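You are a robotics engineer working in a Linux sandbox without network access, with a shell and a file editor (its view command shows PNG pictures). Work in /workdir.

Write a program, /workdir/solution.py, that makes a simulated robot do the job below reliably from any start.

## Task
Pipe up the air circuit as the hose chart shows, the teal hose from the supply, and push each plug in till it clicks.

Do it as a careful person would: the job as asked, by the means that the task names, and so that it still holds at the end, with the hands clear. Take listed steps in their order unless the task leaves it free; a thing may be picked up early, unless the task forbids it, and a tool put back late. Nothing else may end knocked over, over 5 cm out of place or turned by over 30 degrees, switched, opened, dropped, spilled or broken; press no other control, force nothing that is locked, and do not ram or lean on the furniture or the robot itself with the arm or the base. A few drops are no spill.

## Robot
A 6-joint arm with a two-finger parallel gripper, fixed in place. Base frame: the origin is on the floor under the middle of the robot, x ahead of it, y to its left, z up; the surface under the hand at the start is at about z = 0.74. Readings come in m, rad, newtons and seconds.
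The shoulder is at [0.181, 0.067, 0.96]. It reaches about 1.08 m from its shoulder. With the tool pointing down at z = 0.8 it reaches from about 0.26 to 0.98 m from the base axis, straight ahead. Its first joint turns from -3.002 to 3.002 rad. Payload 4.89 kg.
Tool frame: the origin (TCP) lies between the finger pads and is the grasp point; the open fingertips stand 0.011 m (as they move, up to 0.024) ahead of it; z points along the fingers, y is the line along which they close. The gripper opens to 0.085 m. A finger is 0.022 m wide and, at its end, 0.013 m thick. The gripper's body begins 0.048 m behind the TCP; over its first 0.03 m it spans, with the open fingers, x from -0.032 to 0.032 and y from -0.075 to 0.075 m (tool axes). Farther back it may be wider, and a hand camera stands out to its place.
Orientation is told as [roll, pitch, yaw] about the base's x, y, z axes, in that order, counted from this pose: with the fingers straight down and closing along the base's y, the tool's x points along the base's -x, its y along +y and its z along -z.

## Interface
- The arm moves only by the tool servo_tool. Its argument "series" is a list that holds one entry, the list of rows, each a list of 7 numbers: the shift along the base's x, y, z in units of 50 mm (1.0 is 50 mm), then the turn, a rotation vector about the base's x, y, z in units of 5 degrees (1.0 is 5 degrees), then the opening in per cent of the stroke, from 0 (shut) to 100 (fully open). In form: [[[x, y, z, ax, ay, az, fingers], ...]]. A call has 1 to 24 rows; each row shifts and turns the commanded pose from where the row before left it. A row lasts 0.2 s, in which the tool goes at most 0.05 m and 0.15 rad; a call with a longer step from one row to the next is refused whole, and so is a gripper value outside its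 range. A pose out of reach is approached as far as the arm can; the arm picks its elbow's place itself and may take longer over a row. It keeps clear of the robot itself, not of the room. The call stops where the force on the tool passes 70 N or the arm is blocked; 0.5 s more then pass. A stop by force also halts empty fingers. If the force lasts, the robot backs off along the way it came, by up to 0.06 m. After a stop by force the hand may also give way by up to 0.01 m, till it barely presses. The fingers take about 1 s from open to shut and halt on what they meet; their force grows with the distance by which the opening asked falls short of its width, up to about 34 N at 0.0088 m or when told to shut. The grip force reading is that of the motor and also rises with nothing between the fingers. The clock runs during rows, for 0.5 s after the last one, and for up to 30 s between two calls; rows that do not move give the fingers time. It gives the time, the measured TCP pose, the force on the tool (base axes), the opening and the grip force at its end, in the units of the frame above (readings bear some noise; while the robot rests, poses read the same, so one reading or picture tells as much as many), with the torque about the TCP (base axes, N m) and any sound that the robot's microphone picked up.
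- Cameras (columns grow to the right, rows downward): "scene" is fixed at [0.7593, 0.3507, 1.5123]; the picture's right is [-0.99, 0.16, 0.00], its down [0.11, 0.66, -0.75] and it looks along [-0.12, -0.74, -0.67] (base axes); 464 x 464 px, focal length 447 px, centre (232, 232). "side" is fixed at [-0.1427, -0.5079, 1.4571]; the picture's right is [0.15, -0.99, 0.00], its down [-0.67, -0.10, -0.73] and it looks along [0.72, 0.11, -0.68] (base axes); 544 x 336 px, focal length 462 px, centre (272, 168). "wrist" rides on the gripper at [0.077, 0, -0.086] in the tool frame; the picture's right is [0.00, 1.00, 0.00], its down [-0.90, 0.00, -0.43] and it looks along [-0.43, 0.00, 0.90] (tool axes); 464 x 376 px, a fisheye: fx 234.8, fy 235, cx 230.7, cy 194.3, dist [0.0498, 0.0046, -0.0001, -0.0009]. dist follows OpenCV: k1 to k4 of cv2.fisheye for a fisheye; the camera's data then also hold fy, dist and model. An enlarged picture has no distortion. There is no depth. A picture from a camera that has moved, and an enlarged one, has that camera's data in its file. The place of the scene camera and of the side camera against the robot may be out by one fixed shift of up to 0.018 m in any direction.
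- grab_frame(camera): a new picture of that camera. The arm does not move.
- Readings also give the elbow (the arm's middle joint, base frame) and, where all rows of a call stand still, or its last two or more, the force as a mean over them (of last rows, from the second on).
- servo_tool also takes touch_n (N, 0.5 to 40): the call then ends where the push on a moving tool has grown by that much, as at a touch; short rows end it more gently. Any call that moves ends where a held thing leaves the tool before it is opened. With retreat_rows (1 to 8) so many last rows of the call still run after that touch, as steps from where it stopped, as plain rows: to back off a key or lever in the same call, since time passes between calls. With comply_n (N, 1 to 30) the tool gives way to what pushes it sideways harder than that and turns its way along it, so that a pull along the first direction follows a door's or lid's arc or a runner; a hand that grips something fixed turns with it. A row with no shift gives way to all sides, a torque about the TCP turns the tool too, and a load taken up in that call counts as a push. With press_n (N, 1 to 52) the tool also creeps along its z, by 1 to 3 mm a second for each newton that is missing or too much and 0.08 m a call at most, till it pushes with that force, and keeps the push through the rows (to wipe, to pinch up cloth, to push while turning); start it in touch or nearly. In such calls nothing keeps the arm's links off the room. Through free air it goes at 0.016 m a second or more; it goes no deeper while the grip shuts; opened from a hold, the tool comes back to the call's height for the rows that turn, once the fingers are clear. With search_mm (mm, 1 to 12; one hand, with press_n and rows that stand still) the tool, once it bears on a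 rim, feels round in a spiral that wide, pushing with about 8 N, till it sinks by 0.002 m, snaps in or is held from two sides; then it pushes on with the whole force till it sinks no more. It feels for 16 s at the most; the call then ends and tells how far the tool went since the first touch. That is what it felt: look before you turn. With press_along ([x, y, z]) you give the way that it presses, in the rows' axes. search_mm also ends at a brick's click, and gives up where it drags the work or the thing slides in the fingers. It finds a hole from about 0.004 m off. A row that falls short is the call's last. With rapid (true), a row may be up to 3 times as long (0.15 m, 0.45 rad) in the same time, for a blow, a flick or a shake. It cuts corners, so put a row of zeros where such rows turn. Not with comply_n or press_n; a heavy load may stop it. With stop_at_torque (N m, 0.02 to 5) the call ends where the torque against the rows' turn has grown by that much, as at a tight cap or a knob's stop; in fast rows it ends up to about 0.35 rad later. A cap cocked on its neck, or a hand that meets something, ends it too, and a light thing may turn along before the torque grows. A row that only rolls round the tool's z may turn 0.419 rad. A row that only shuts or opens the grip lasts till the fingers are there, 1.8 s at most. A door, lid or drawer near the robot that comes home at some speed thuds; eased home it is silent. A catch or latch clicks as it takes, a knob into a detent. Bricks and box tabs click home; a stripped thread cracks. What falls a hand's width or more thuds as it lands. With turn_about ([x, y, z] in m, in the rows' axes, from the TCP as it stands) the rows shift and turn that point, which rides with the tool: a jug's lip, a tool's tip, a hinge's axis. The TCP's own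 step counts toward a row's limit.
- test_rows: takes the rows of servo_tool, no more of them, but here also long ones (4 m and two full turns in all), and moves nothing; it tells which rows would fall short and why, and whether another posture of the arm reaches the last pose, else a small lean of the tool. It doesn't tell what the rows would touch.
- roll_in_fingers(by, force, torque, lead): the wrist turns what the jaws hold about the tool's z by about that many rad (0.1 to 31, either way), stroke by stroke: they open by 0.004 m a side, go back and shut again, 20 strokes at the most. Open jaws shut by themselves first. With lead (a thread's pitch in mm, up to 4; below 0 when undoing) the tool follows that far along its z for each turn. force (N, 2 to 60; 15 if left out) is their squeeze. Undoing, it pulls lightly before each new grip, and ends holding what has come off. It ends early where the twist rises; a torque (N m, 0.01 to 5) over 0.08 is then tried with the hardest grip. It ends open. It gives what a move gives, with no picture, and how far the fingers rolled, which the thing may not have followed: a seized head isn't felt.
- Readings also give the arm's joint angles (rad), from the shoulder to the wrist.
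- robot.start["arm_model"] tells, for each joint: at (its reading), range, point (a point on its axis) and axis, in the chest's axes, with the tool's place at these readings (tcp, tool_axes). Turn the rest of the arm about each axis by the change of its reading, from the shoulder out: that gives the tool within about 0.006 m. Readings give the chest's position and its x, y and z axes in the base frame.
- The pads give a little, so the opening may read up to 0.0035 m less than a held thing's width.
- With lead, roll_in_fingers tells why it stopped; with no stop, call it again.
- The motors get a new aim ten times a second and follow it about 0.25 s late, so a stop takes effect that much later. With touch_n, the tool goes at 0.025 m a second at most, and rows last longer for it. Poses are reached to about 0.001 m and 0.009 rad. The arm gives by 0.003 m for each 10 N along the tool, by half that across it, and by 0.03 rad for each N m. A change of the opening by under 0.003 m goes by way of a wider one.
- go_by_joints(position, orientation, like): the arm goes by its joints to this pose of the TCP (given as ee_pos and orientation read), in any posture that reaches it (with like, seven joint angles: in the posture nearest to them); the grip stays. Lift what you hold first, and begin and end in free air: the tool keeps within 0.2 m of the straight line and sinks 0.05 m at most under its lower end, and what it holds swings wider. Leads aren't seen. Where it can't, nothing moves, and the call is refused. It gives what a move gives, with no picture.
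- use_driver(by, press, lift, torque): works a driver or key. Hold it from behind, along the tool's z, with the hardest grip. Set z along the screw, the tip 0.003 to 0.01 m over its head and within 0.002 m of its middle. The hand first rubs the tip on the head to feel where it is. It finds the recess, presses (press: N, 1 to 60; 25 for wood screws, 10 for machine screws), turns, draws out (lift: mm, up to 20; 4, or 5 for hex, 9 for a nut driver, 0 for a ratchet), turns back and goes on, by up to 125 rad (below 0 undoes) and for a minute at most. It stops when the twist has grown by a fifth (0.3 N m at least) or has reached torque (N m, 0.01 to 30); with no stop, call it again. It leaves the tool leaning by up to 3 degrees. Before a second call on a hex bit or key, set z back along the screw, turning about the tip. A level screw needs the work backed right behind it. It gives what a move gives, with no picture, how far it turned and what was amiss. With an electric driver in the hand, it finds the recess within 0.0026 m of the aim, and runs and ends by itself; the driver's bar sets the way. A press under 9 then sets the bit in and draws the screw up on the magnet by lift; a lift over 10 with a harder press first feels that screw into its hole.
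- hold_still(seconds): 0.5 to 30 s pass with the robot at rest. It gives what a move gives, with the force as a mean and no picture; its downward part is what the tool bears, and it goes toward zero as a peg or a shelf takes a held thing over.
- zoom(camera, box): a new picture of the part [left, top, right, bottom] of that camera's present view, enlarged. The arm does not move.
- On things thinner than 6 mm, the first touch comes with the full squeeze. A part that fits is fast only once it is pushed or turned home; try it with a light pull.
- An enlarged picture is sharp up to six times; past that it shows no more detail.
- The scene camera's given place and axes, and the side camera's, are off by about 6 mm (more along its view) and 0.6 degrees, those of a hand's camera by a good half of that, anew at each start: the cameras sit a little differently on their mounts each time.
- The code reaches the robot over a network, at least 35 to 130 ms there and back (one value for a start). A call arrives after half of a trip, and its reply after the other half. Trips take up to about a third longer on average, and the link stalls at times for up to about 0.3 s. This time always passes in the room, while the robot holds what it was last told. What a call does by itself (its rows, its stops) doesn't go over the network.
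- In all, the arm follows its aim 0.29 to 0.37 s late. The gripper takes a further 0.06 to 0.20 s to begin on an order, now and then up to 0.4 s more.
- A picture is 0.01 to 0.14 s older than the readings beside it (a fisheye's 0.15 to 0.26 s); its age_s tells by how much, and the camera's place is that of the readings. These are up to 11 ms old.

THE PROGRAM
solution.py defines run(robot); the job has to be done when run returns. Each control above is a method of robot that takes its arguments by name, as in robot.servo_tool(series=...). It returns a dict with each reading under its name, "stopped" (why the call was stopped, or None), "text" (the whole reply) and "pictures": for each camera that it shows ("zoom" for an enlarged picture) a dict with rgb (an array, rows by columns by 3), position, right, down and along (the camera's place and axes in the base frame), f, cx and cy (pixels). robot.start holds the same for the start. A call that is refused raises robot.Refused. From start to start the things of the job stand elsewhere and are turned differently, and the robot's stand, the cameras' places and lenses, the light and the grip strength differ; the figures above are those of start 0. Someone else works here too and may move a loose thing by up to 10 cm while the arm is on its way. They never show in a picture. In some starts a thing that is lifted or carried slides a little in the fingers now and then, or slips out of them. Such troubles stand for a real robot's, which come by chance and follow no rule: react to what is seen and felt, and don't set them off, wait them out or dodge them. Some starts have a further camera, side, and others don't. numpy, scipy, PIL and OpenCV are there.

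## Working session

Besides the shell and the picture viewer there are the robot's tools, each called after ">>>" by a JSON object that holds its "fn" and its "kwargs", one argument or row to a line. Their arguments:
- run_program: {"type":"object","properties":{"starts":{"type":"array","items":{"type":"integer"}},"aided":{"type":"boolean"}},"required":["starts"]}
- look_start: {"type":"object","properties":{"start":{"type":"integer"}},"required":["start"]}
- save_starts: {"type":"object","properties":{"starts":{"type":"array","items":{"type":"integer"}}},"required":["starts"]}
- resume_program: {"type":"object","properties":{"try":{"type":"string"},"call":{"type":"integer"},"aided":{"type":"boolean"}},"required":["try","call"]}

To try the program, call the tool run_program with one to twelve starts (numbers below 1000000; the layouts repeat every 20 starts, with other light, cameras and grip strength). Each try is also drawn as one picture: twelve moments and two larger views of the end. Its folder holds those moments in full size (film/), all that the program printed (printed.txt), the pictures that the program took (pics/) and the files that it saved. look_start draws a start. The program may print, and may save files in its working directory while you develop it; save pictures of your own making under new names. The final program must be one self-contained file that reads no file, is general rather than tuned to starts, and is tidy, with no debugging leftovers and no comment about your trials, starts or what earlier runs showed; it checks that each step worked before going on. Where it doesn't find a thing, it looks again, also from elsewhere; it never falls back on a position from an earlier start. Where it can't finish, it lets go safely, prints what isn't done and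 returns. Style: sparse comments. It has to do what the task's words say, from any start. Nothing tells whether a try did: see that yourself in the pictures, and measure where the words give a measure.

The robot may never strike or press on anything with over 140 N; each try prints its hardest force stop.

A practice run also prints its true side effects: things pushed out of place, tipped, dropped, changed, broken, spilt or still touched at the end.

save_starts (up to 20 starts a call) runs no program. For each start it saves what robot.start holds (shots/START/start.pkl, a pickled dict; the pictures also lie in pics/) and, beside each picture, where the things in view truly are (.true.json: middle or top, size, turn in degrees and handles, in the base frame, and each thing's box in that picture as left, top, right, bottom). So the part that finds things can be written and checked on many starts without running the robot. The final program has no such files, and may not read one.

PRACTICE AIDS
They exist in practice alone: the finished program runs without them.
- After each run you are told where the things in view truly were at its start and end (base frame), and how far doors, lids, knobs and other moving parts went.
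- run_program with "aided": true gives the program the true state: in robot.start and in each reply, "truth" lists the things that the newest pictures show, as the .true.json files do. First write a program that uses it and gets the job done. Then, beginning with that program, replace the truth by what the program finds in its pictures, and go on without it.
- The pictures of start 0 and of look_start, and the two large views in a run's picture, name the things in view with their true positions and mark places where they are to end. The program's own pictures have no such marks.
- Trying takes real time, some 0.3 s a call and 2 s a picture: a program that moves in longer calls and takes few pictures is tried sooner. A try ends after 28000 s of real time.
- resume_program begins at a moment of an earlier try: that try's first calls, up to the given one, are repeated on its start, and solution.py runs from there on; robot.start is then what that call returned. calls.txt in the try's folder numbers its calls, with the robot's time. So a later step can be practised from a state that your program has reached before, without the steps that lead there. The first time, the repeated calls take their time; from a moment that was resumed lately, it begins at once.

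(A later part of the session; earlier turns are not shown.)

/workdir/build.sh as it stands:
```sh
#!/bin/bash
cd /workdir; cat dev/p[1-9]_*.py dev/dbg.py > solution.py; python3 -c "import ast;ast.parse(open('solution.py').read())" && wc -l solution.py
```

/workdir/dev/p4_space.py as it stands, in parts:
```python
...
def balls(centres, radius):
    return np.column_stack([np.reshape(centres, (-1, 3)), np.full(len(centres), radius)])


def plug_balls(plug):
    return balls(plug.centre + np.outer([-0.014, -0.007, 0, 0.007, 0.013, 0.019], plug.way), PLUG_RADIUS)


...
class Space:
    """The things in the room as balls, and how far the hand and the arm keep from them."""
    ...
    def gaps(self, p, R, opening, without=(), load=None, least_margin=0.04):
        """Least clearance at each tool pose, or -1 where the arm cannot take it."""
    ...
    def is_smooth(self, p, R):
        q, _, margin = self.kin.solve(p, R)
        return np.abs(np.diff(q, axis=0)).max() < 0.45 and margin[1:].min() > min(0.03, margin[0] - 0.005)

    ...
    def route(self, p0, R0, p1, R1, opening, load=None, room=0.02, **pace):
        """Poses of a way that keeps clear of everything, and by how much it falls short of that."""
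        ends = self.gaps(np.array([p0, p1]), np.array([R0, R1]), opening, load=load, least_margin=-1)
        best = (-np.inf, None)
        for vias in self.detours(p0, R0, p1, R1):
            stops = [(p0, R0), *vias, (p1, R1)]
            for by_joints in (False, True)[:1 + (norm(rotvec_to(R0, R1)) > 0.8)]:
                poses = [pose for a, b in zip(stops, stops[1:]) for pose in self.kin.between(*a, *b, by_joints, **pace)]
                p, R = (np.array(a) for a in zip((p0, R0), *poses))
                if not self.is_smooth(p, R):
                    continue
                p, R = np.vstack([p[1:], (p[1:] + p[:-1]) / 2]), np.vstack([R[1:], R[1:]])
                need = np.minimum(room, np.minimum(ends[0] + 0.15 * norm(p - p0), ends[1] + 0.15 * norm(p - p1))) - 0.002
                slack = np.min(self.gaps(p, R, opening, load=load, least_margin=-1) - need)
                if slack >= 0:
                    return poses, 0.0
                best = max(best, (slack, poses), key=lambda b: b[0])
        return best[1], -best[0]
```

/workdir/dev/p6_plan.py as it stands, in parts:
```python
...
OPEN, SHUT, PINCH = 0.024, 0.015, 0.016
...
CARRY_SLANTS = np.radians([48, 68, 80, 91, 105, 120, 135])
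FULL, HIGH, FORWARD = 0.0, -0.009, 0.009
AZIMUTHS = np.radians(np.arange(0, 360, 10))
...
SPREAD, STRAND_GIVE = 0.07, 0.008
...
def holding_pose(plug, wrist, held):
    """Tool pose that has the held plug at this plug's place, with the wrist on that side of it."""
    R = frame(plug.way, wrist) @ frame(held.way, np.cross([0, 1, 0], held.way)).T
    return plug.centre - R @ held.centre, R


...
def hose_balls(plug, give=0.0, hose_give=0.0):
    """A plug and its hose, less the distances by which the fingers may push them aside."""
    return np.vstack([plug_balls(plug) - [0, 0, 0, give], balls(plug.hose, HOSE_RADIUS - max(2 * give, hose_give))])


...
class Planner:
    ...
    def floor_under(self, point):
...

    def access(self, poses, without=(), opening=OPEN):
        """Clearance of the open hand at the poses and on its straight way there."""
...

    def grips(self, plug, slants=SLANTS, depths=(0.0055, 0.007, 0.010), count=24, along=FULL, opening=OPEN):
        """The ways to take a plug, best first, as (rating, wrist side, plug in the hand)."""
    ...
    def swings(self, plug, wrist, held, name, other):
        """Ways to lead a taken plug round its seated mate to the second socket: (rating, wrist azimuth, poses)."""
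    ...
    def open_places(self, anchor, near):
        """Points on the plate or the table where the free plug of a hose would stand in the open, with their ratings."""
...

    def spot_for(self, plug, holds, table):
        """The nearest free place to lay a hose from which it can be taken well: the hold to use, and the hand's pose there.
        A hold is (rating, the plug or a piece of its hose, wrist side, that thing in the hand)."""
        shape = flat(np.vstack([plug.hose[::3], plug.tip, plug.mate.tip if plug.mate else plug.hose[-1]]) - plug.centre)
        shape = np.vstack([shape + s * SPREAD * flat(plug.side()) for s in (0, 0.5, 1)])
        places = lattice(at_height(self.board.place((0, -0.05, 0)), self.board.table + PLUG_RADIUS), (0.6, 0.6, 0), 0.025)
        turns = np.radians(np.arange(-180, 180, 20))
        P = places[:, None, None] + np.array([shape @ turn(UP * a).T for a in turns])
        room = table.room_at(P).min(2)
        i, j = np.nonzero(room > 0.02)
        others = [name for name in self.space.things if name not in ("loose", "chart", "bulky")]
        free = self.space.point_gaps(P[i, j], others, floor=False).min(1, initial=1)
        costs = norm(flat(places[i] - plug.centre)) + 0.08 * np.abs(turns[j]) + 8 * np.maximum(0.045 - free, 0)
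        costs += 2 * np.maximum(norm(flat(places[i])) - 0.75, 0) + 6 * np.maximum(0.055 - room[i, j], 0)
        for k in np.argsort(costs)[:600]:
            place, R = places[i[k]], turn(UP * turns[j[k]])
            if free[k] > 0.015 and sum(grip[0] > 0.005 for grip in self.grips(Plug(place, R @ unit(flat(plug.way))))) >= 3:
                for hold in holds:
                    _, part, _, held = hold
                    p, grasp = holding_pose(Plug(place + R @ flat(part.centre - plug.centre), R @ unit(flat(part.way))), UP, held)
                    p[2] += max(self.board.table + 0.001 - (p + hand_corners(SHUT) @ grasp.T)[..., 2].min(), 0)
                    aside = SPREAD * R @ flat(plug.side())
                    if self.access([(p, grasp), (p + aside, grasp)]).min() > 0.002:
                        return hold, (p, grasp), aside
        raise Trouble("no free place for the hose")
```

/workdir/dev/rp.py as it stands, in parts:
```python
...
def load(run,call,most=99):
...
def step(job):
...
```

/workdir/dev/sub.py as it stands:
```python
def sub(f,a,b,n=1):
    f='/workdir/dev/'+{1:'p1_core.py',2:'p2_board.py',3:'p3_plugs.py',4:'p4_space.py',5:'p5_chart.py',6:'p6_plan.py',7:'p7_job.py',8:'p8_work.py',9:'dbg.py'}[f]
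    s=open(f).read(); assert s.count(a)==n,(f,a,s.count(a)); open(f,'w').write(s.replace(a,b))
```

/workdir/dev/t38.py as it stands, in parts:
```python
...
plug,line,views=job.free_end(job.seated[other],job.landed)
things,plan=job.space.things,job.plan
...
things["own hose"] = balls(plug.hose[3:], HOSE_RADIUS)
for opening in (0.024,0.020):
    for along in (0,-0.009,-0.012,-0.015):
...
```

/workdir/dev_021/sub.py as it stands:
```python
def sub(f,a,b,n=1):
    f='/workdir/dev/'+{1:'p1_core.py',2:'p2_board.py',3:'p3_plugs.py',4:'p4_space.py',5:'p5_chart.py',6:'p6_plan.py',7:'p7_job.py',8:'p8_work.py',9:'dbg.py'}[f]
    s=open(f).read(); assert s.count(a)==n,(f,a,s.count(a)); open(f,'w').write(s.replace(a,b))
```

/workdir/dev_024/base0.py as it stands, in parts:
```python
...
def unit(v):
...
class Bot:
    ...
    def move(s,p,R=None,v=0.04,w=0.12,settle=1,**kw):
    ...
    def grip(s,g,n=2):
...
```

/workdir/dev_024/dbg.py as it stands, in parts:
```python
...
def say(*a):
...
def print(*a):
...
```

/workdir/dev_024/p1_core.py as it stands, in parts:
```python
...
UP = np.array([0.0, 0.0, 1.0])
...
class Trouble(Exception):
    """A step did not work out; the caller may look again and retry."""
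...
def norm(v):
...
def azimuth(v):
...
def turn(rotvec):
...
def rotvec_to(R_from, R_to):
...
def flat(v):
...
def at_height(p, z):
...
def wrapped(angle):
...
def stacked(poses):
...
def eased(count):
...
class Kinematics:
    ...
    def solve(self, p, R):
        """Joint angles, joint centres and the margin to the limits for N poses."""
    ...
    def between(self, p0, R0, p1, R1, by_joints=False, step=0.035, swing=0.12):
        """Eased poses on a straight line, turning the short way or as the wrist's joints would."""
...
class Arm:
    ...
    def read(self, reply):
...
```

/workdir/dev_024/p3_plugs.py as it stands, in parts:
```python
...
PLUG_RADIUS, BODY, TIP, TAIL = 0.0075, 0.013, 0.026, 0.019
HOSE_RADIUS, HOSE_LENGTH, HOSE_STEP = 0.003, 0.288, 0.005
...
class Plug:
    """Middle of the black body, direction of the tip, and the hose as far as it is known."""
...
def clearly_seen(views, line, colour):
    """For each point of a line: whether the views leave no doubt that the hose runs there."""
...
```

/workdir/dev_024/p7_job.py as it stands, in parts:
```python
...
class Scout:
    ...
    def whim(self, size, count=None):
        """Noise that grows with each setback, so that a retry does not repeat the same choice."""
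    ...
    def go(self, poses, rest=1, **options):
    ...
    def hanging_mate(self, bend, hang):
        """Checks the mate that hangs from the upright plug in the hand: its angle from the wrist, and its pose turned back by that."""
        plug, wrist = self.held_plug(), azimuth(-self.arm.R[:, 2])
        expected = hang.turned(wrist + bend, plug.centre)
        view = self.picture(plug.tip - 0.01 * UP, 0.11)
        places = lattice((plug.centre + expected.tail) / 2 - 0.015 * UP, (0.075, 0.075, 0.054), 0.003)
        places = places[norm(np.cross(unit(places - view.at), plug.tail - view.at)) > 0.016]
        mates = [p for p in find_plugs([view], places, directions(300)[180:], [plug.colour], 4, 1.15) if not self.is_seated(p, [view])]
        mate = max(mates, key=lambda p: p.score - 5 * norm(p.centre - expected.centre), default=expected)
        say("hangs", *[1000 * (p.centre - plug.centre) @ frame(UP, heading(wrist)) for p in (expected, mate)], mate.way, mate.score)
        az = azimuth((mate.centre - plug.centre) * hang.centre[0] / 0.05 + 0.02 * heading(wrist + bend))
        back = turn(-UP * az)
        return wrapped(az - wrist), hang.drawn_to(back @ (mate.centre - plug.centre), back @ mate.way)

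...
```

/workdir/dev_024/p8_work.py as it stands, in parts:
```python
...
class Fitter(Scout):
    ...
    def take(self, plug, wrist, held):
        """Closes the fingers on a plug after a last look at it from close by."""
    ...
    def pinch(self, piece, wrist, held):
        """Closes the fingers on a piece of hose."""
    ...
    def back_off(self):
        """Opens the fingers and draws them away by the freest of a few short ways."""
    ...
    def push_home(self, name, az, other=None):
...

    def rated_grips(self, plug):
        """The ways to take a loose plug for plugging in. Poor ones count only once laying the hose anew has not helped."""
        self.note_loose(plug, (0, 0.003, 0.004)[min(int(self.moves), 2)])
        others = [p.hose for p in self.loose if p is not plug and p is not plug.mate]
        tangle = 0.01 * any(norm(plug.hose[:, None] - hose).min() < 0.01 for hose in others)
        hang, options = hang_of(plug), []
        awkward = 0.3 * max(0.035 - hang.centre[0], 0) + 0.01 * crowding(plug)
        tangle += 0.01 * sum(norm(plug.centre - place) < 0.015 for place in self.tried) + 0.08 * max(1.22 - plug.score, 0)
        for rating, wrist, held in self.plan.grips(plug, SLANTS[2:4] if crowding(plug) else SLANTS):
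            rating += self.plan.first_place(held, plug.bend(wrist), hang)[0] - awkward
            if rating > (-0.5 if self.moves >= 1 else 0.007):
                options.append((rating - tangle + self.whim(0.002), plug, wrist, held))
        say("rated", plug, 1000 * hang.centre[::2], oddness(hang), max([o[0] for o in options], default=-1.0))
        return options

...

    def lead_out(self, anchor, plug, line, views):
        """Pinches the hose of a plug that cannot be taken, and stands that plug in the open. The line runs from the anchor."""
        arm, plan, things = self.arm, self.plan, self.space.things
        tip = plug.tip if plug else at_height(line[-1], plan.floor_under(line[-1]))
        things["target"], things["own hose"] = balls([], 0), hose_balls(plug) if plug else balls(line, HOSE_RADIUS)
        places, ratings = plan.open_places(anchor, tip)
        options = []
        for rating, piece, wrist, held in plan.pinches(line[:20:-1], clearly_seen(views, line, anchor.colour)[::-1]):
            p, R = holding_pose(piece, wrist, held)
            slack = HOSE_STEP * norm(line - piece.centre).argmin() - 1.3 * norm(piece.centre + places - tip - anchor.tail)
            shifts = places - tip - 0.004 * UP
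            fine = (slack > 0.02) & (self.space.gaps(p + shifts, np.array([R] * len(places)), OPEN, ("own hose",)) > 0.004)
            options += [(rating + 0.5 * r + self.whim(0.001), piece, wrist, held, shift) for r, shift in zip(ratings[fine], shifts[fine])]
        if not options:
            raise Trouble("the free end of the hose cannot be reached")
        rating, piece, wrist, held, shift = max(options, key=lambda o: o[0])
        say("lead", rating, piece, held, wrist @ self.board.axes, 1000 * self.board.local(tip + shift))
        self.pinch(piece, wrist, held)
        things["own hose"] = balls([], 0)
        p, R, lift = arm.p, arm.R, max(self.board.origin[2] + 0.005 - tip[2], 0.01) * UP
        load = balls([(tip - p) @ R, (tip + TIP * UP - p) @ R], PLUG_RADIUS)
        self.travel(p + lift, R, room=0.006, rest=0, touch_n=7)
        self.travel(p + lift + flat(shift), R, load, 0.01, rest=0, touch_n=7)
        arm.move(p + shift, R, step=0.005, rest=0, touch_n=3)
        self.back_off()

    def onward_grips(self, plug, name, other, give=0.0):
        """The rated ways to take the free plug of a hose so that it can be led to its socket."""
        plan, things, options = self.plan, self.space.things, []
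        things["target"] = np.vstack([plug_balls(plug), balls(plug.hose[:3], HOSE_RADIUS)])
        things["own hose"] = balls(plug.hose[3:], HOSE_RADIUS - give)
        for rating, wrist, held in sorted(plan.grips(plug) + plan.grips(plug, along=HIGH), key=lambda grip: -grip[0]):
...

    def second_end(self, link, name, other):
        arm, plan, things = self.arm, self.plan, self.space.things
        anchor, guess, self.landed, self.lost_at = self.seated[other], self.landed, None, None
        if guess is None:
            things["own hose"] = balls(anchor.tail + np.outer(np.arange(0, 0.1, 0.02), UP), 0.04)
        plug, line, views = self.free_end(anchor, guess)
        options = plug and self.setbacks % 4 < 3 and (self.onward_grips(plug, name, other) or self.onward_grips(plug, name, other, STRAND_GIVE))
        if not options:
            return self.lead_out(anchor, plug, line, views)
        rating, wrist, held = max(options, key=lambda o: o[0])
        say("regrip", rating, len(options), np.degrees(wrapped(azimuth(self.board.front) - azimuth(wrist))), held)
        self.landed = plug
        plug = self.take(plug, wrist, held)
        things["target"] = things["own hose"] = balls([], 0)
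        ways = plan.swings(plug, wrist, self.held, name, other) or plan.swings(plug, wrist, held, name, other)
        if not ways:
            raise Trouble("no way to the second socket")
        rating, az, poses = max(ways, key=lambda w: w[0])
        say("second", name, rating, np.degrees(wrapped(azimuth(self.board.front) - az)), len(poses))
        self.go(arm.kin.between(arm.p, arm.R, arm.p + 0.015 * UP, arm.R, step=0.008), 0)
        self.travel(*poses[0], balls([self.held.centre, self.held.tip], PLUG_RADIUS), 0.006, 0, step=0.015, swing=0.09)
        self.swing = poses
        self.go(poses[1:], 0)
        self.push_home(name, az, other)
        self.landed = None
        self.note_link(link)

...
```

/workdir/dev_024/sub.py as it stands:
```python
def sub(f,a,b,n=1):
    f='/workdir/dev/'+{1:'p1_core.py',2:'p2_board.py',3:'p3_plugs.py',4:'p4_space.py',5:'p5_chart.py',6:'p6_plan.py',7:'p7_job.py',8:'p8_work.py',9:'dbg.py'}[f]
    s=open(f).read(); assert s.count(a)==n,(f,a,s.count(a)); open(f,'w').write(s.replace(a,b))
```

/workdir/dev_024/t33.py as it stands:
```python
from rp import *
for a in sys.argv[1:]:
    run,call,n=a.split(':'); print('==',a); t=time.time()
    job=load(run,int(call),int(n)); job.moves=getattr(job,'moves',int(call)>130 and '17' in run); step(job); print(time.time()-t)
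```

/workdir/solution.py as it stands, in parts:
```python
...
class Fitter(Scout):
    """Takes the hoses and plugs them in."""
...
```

```bash
cd /workdir; cat > dev/t39.py <<'EOF'
from rp import *
import sys
run,call,n=sys.argv[1].split(':')
job=load(run,int(call),int(n))
orig=Space.route
def route(self,p0,R0,p1,R1,*a,**k):
    r=orig(self,p0,R0,p1,R1,*a,**k)
    if r[1]>0.012:
        q,_,m=self.kin.solve(np.array([p0,p1]),np.array([R0,R1])); print('FAIL',r[1],p0,p1,q,m)
        for bj in (False,True):
            P,R=stacked([(p0,R0)]+self.kin.between(p0,R0,p1,R1,bj)); q,_,m=self.kin.solve(P,R); print(bj,np.round(m,2),np.abs(np.diff(q,axis=0)).max(0))
    return r
Space.route=route
step(job)
print(job.arm.kin.range)
EOF
python3 dev/t39.py 024_start39:107:3 2>&1 | cut -c1-250; grep -c "route inf" runs/02*/trace.txt | grep -v ":0"
```

```text
   ## free end None <y [ 2.2 -130.2 -18.8] [ 0.31 -0.23 -0.92] s1.15> 6.66 [1.26 1.29 0.64] True
   ## free end None <y [ 55.3 -106.9 -26.5] [-0.2 -0.81 -0.55] s0.79> 30 [0.81 0.7 0.82] True
   ## free end None <y [ 46.1 -84.6 -30.7] [-0.24 0.76 0.61] s0.78> 30 [0.23 0.89 0.95] True
   ## free end None <y [ 2.2 -130.3 -18.7] [ 0.31 -0.23 -0.92] s1.15> 6.52 [1.25 1.3 0.64] True
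   ## free end None <y [ -2.9 -107.1 -6.1] [-0.03 1. -0.02] s0.83> 30 [0.99 0.43 0.88] True
   ## onward 0.0 0
   ## onward 0.008 6
   ## regrip 0.0215 6 -129.82 <held [-0.9 27. ] t32.0 s0.00>
FAIL inf [ 0.5802 -0.5721  0.9779] [ 0.6785 -0.5173  0.8451] [[-1.2417  1.0095  0.6034  0.8635  0.7717  2.4345]
 [-1.0527  1.0355  0.8345  1.4629  0.9169 -2.7655]] [0.3834 0.2888]
False [ 0.38  0.42  0.45  0.29  0.13 -0.03  0.    0.15  0.24  0.29] [0.0287 0.0211 0.066  0.1169 0.0286 6.1324]
True [0.38 0.39 0.39 0.39 0.4  0.41 0.41 0.42 0.42 0.43 0.43 0.44 0.44 0.45 0.45 0.46 0.46 0.47 0.47 0.48 0.48 0.49 0.49 0.5  0.5  0.5  0.51 0.51 0.52 0.52 0.53 0.53 0.53 0.54 0.54 0.55 0.55 0.55 0.56
 0.56 0.57 0.57 0.57 0.58 0.58 0.58 0.59 0.59 0.59 0.6  0.6  0.58 0.49 0.39 0.32 0.29] [0.0036 0.0014 0.0056 0.0117 0.0028 0.0982]
   ## route inf
END NoWay('no free way for the hand')
[[-2.9671  2.9671]
 [-1.6581  1.9548]
 [ 0.0349  2.8623]
 [-1.1519  4.7648]
 [-2.9671  2.9671]
 [-3.0543  3.0543]]
runs/022_start37/trace.txt:1
runs/024_start39/trace.txt:2
```

```bash
cd /workdir; python3 - <<'EOF'
s=open('dev/t38.py').read()
s=s[:s.index('for opening in')]+'''
n=len(plug.hose); free=np.minimum(np.arange(n),np.arange(n)[::-1])*HOSE_STEP
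for most in (0.008,0.015,0.03,1):
    b=balls(plug.hose,HOSE_RADIUS); b[:,3]-=np.round(np.minimum(0.3*free,most)/0.004)*0.004 if most<1 else 1
    things["own hose"]=b[3:]
    for along in (0,-0.009,-0.013):
        gr=plan.grips(plug,along=along)
        ok=[(r,w,h) for r,w,h in gr[:40] if plan.swings(plug,w,h,name,other)]
        print(most,along,len(gr),len(ok),[(round(float(1000*r),1),round(np.degrees(wrapped(azimuth(job.board.front)-azimuth(w)))),fmt(h)[6:-7]) for r,w,h in ok[:5]])
'''
open('dev/t38b.py','w').write(s)
EOF
python3 dev/t38b.py 024_start39:43:3 | cut -c1-250
```

```text
   ## free end <- [ 17.9 -120.4 -14.4] [ 0.24 0.12 -0.96] s0.00> <y [ 14.2 -104.3 -15.6] [ 0.23 0.01 -0.97] s1.42> 1.81 [1.68 1.28 1.18] True
   ## free end <- [ 17.9 -120.4 -14.4] [ 0.24 0.12 -0.96] s0.00> <y [ 37.2 -81.5 26.7] [ 0.09 -0.04 -0.99] s1.03> 30 [-0. 1.23 1.35] True
0.008 0 0 0 []
0.008 -0.009 0 0 []
0.008 -0.013 1 1 [(-2.5, -62, '[ 4.8 30.4] t32.0')]
0.015 0 0 0 []
0.015 -0.009 1 0 []
0.015 -0.013 2 1 [(-2.5, -62, '[ 4.8 30.4] t32.0')]
0.03 0 0 0 []
0.03 -0.009 1 0 []
0.03 -0.013 2 1 [(-2.5, -62, '[ 4.8 30.4] t32.0')]
1 0 1 0 []
1 -0.009 10 0 []
1 -0.013 13 1 [(-2.5, -62, '[ 4.8 30.4] t32.0')]
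```

```bash
cd /workdir/dev; python3 - <<'EOF'
from sub import sub
sub(4,'''        best = (-np.inf, None)
''','''        far = np.abs(np.diff(self.kin.solve(np.array([p0, p1]), np.array([R0, R1]))[0], axis=0)).max() > 0.8
        best = (-np.inf, None)
''')
sub(4,'''(False, True)[:1 + (norm(rotvec_to(R0, R1)) > 0.8)]''','''(False, True)[:1 + far]''')
sub(7,'''        mate = max(mates, key=lambda p: p.score - 5 * norm(p.centre - expected.centre), default=expected)
''','''        # A single picture puts a plug a little too far off.
        mates = [Plug(view.at + 0.965 * (p.centre - view.at), p.way, p.colour, p.score) for p in mates]
        mate = max(mates, key=lambda p: p.score - 5 * norm(p.centre - expected.centre), default=expected)
''')
sub(6,'''FULL, HIGH, FORWARD = 0.0, -0.009, 0.009''','''FULL, HIGH, HIGHEST, FORWARD = 0.0, -0.009, -0.012, 0.009''')
old=open('p6_plan.py').read()
a=old.index('    def spot_for(')
sub(6,'    def spot_for(','''    def lead(self, anchor, tip, line, pinches):
        """How to lead a plug round its seated mate into the open by its hose: the pinch, the hand's poses, and the way down."""
        places, ratings = self.open_places(anchor, tip)
        start, s = flat(tip - anchor.centre), np.r_[0, eased(20)]
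        lift, options = max(self.board.origin[2] + 0.005 - tip[2], 0.01) * UP, []
        for rating, piece, wrist, held in sorted(pinches, key=lambda pinch: -pinch[0]):
            k = norm(line - piece.centre).argmin()
            onward = piece.centre + 0.035 * unit(line[k - 2] - line[k + 2]) + lift - anchor.tail - 0.035 * UP
            slack = HOSE_STEP * k - 0.08 - np.maximum(norm(onward), norm(onward + np.outer(norm(flat(places - anchor.centre)), unit(start)) - start))
            if len(options) < 600 and norm(flat(piece.centre - anchor.centre)) > 0.025:
                options += [(rating + 0.5 * r, piece, wrist, held, place) for r, place in zip(ratings[slack > 0], places[slack > 0])]
        for _, piece, wrist, held, place in sorted(options, key=lambda o: -o[0]):
            p, R = holding_pose(piece, wrist, held)
            end = flat(place - anchor.centre)
            sweep, out = wrapped(azimuth(end) - azimuth(start)), norm(end) * unit(start) - start
            poses = [(anchor.centre + turn(UP * t * sweep) @ (p + lift + t * out - anchor.centre), turn(UP * t * sweep) @ R) for t in s]
            down = (place + 0.004 * UP - tip - lift) * UP
            load = balls([(tip - p) @ R, (tip + TIP * UP - p) @ R], PLUG_RADIUS)
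            if 0.4 < abs(sweep) < 2.2 and self.space.is_smooth(*stacked(poses)) and self.space.gaps(*stacked(poses[2:]), SHUT, ("own hose",), load).min() > 0.002:
                if self.access([(poses[-1][0] + down, poses[-1][1])], ("own hose",))[0] > 0.003:
                    return (piece, wrist, held), [(q - p, T) for q, T in poses], down
        raise Trouble("the free end of the hose cannot be reached")

    def spot_for(''')
old=open('p8_work.py').read()
a,b=old.index('    def lead_out('),old.index('    def second_end(')
sub(8,old[a:b],'''    def lead_out(self, anchor, plug, line, views):
        """Pinches the hose of a plug that cannot be taken, and stands that plug elsewhere. The line runs from the anchor."""
        arm, plan, things = self.arm, self.plan, self.space.things
        tip = plug.tip if plug else at_height(line[-1], plan.floor_under(line[-1]))
        things["target"], things["own hose"] = balls([], 0), hose_balls(plug) if plug else balls(line, HOSE_RADIUS)
        pinches = plan.pinches(line[:24:-1], clearly_seen(views, line, anchor.colour)[::-1])
        hold, steps, down = plan.lead(anchor, tip, line, [(r + self.whim(0.001), *hold) for r, *hold in pinches])
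        say("lead", hold[0], hold[2], hold[1] @ self.board.axes, 1000 * steps[-1][0] @ self.board.axes, down)
        self.pinch(*hold)
        poses = [(arm.p + shift, R) for shift, R in steps]
        self.go(arm.kin.between(arm.p, arm.R, *poses[0], step=0.003), 0, touch_n=4)
        self.go(poses[1:], 0, touch_n=5)
        arm.move(arm.aim_p + down, step=0.005, rest=0, touch_n=3)
        self.back_off()

    def onward_grips(self, plug, name, other):
        """The rated ways to take the free plug of a hose so that it can be led to its socket."""
        plan, things, options = self.plan, self.space.things, []
        things["target"] = np.vstack([plug_balls(plug), balls(plug.hose[:3], HOSE_RADIUS)])
        for give, alongs in ((0, (FULL, HIGH)), (STRAND_GIVE, (FULL, HIGH)), (0, (HIGHEST,))):
            things["own hose"] = balls(plug.hose[3:], HOSE_RADIUS - give)
            grips = [(r - self.tries_at(plug.centre + 0.03 * wrist), wrist, held) for along in alongs for r, wrist, held in plan.grips(plug, along=along)]
            for rating, wrist, held in sorted(grips, key=lambda grip: -grip[0]):
                if len(options) < 40:
                    options += [(rating + 0.7 * onward + self.whim(0.002), wrist, held) for onward, _, _ in plan.swings(plug, wrist, held, name, other)]
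            say("onward", give, len(options))
            if options:
                break
        return options

''')
sub(8,'''(self.onward_grips(plug, name, other) or self.onward_grips(plug, name, other, STRAND_GIVE))''','''self.onward_grips(plug, name, other)''')
sub(8,'''        self.landed = plug
        plug = self.take(plug, wrist, held)
''','''        self.landed = plug
        self.tried.append(plug.centre + 0.03 * wrist)
        plug = self.take(plug, wrist, held)
        self.tried.pop()
''')
sub(8,'''        self.go(poses[1:], 0)
        self.push_home(name, az, other)
        self.landed = None
''','''        self.go(poses[1:], 0, touch_n=10)
        self.push_home(name, az, other)
        self.tried, self.landed = [], None
''')
sub(8,'''        tangle += 0.01 * sum(norm(plug.centre - place) < 0.015 for place in self.tried) + 0.08 * max(1.22 - plug.score, 0)
''','''        tangle += self.tries_at(plug.centre) + 0.08 * max(1.22 - plug.score, 0)
''')
sub(8,'''    def rated_grips(self, plug):''','''    def tries_at(self, place):
        """A cost for going again where taking a plug has failed."""
        return 0.01 * sum(norm(place - tried) < 0.015 for tried in self.tried)

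    def rated_grips(self, plug):''')
EOF
cd ..; ./build.sh; python3 dev/lint.py | grep -v "unused local"; python3 dev/t33.py 024_start39:43:4 024_start39:88:4 024_start39:107:3 024_start39:270:3 024_start39:289:4 024_start137:256:3 024_start137:366:3 2>&1 | grep -v "free end" | cut -c1-220
```

```text
2079 solution.py
unused def persistent_id
unused def persistent_load
attr? 2054 self __dict__
attr? 835 arm min
== 024_start39:43:4
   ## onward 0 0
   ## onward 0.008 0
   ## onward 0 3
   ## regrip 0.0136 3 -61.9 <held [ 4.2 29.5] t32.0 s0.00>
   ## take <y [ 14.2 -104.3 -15.6] [ 0.23 0.01 -0.97] s1.42> <y [ 14.2 -104.2 -15.6] [ 0.23 0.01 -0.97] s1.38> 0.53
END Trouble('the plug is no longer where it was')
10.029977560043335
== 024_start39:88:4
   ## lead <- [ -6.8 -109.7 66. ] [ 0.23 0.08 -0.97] s0.00> <held [ 1.2 18. ] t80.0 s0.00> [0.42 0.89 0.17] [-3.91 65.18 45.2 ] [-0. 0. -0.0435]
   ## pinch 0.99 0.0
   ## way in [ 0. -0. -1.]
END Trouble('the fingers missed the hose')
14.740473747253418
== 024_start39:107:3
   ## onward 0 0
   ## onward 0.008 6
   ## regrip 0.0215 6 -129.82 <held [-0.9 27. ] t32.0 s0.00>
END Done()
18.574673175811768
== 024_start39:270:3
   ## onward 0 0
   ## onward 0.008 0
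   ## onward 0 0
19.17791199684143
== 024_start39:289:4
   ## onward 0 0
   ## onward 0.008 0
   ## onward 0 0
25.60349750518799
== 024_start137:256:3
   ## lead <- [-148.2 -113.2 43.7] [-0.66 -0.63 -0.41] s0.00> <held [ 1.2 18. ] t80.0 s0.00> [-0.3 -0.28 0.91] [-8.05 80.68 44.29] [-0. 0. -0.0435]
END Done()
16.959190845489502
== 024_start137:366:3
   ## onward 0 0
   ## onward 0.008 0
   ## onward 0 0
19.879932403564453
```

```bash
cd /workdir/dev; python3 - <<'EOF'
from sub import sub
sub(8,"if fit < 0.6 or","if fit < 0.45 or")
sub(8,"self.failures[k] // 5","self.failures[k] // 8")
EOF
cd ..; ./build.sh; cat >> solution.py <<'EOF'
_og = Fitter.onward_grips
_SEEN = collections.Counter()
def _probe(self, plug, name, other):
    global FULL, HIGH
    _SEEN[name] += 1
    if _SEEN[name] == 1: return []
    if _SEEN[name] == 2:
        keep = FULL, HIGH; FULL = HIGH = HIGHEST
        try: return _og(self, plug, name, other)
        finally: FULL, HIGH = keep
    return _og(self, plug, name, other)
Fitter.onward_grips = _probe
EOF
```

```text
2079 solution.py
```

>>> {"fn": "run_program", "kwargs": {
  "starts": [40,41,59]
}}

```text
start 40: the program ran to its end; ended at 1484 s after 489 calls; force stops 0; side effects: none; picture: runs/025_start40/film.png
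truly, at the start (base frame, m): teal hose middle [0.762, -0.182, 0.745]; hose plug middle [0.731, -0.105, 0.747], turned -155.0 degrees; hose plug middle [0.676, -0.13, 0.747], turned -155.0 degrees; yellow hose middle [0.992, -0.245, 0.744]; hose plug middle [1.011, -0.151, 0.747], turned -173.0 degrees; hose plug middle [0.951, -0.158, 0.747], turned -173.0 degrees; yellow hose middle [0.401, -0.573, 0.744]; hose plug middle [0.395, -0.478, 0.747], turned -158.0 degrees; hose plug middle [0.339, -0.5, 0.747], turned -158.0 degrees; yellow hose middle [0.447, -0.791, 0.744]; hose plug middle [0.414, -0.701, 0.747], turned -141.0 degrees; hose plug middle [0.367, -0.739, 0.747], turned -141.0 degrees
truly, at the end (base frame, m): teal hose middle [0.699, -0.279, 0.901]; hose plug middle [0.679, -0.318, 0.822], turned -87.0 degrees; hose plug middle [0.742, -0.254, 0.822], turned -121.0 degrees; yellow hose middle [0.63, -0.442, 0.907]; hose plug middle [0.629, -0.495, 0.822], turned 55.0 degrees; hose plug middle [0.615, -0.382, 0.822], turned -59.0 degrees; yellow hose middle [0.726, -0.4, 0.91]; hose plug middle [0.7, -0.424, 0.822], turned -11.0 degrees; hose plug middle [0.753, -0.371, 0.822], turned -71.0 degrees; yellow hose middle [0.728, -0.34, 0.903]; hose plug middle [0.648, -0.35, 0.822], turned 145.0 degrees; hose plug middle [0.802, -0.321, 0.822], turned 69.0 degrees
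Setback: the fingers do not hold a plug
Setback: the fingers met something on their way in
Setback: the move was cut short (out of reach)
Setback: the fingers met something on their way in
All hoses are plugged in as the chart shows.
real 1802 s, cpu 382 s, pics 103, seated 8

start 41: the program ran to its end; ended at 1276 s after 425 calls; force stops 0; side effects: none; picture: runs/025_start41/film.png
truly, at the start (base frame, m): teal hose middle [0.606, -0.093, 0.744]; hose plug middle [0.557, -0.038, 0.747], turned -145.0 degrees; hose plug middle [0.508, -0.072, 0.747], turned -145.0 degrees; yellow hose middle [0.802, -0.13, 0.744]; hose plug middle [0.782, -0.036, 0.747], turned -150.0 degrees; hose plug middle [0.73, -0.066, 0.747], turned -150.0 degrees; yellow hose middle [0.286, -0.425, 0.744]; hose plug middle [0.22, -0.355, 0.747], turned -119.0 degrees; hose plug middle [0.192, -0.408, 0.747], turned -119.0 degrees; yellow hose middle [0.315, -0.566, 0.744]; hose plug middle [0.241, -0.505, 0.747], turned -111.0 degrees; hose plug middle [0.219, -0.561, 0.747], turned -111.0 degrees
truly, at the end (base frame, m): teal hose middle [0.554, -0.216, 0.899]; hose plug middle [0.537, -0.248, 0.822], turned -108.0 degrees; hose plug middle [0.6, -0.184, 0.822], turned -138.0 degrees; yellow hose middle [0.484, -0.367, 0.91]; hose plug middle [0.474, -0.311, 0.822], turned -86.0 degrees; hose plug middle [0.488, -0.424, 0.822], turned -120.0 degrees; yellow hose middle [0.584, -0.328, 0.911]; hose plug middle [0.558, -0.354, 0.822], turned 12.0 degrees; hose plug middle [0.611, -0.301, 0.822], turned -70.0 degrees; yellow hose middle [0.588, -0.272, 0.902]; hose plug middle [0.506, -0.279, 0.822], turned 151.0 degrees; hose plug middle [0.661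, -0.251, 0.822], turned 39.0 degrees
Setback: the free end of the hose cannot be reached
The plug at B is not home.
Setback: the hose is out of reach
Setback: the fingers met something on their way in
All hoses are plugged in as the chart shows.
real 1567 s, cpu 337 s, pics 97, seated 8

start 59: the program ran to its end; ended at 1065 s after 369 calls; force stops 0; side effects: none; picture: runs/025_start59/film.png
truly, at the start (base frame, m): teal hose middle [0.758, -0.179, 0.744]; hose plug middle [0.771, -0.084, 0.747], turned -170.0 degrees; hose plug middle [0.712, -0.095, 0.747], turned -170.0 degrees; yellow hose middle [0.934, -0.184, 0.744]; hose plug middle [0.917, -0.09, 0.747], turned -152.0 degrees; hose plug middle [0.865, -0.119, 0.747], turned -152.0 degrees; yellow hose middle [0.431, -0.516, 0.745]; hose plug middle [0.388, -0.427, 0.747], turned -121.0 degrees; hose plug middle [0.357, -0.478, 0.747], turned -121.0 degrees; yellow hose middle [0.527, -0.701, 0.744]; hose plug middle [0.453, -0.64, 0.747], turned -111.0 degrees; hose plug middle [0.431, -0.696, 0.747], turned -111.0 degrees
truly, at the end (base frame, m): teal hose middle [0.675, -0.324, 0.91]; hose plug middle [0.643, -0.353, 0.822], turned 13.0 degrees; hose plug middle [0.707, -0.29, 0.822], turned -89.0 degrees; yellow hose middle [0.591, -0.473, 0.91]; hose plug middle [0.58, -0.417, 0.822], turned -104.0 degrees; hose plug middle [0.594, -0.53, 0.822], turned -46.0 degrees; yellow hose middle [0.687, -0.364, 0.897]; hose plug middle [0.612, -0.385, 0.822], turned 178.0 degrees; hose plug middle [0.767, -0.357, 0.822], turned 95.0 degrees; yellow hose middle [0.693, -0.433, 0.91]; hose plug middle [0.665, -0.46, 0.822], turned 180.0 degrees; hose plug middle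 [0.717, -0.406, 0.822], turned 66.0 degrees
Setback: the move was cut short (stopped in row 18: the held thing left the tool)
All hoses are plugged in as the chart shows.
real 1373 s, cpu 283 s, pics 78, seated 8
```

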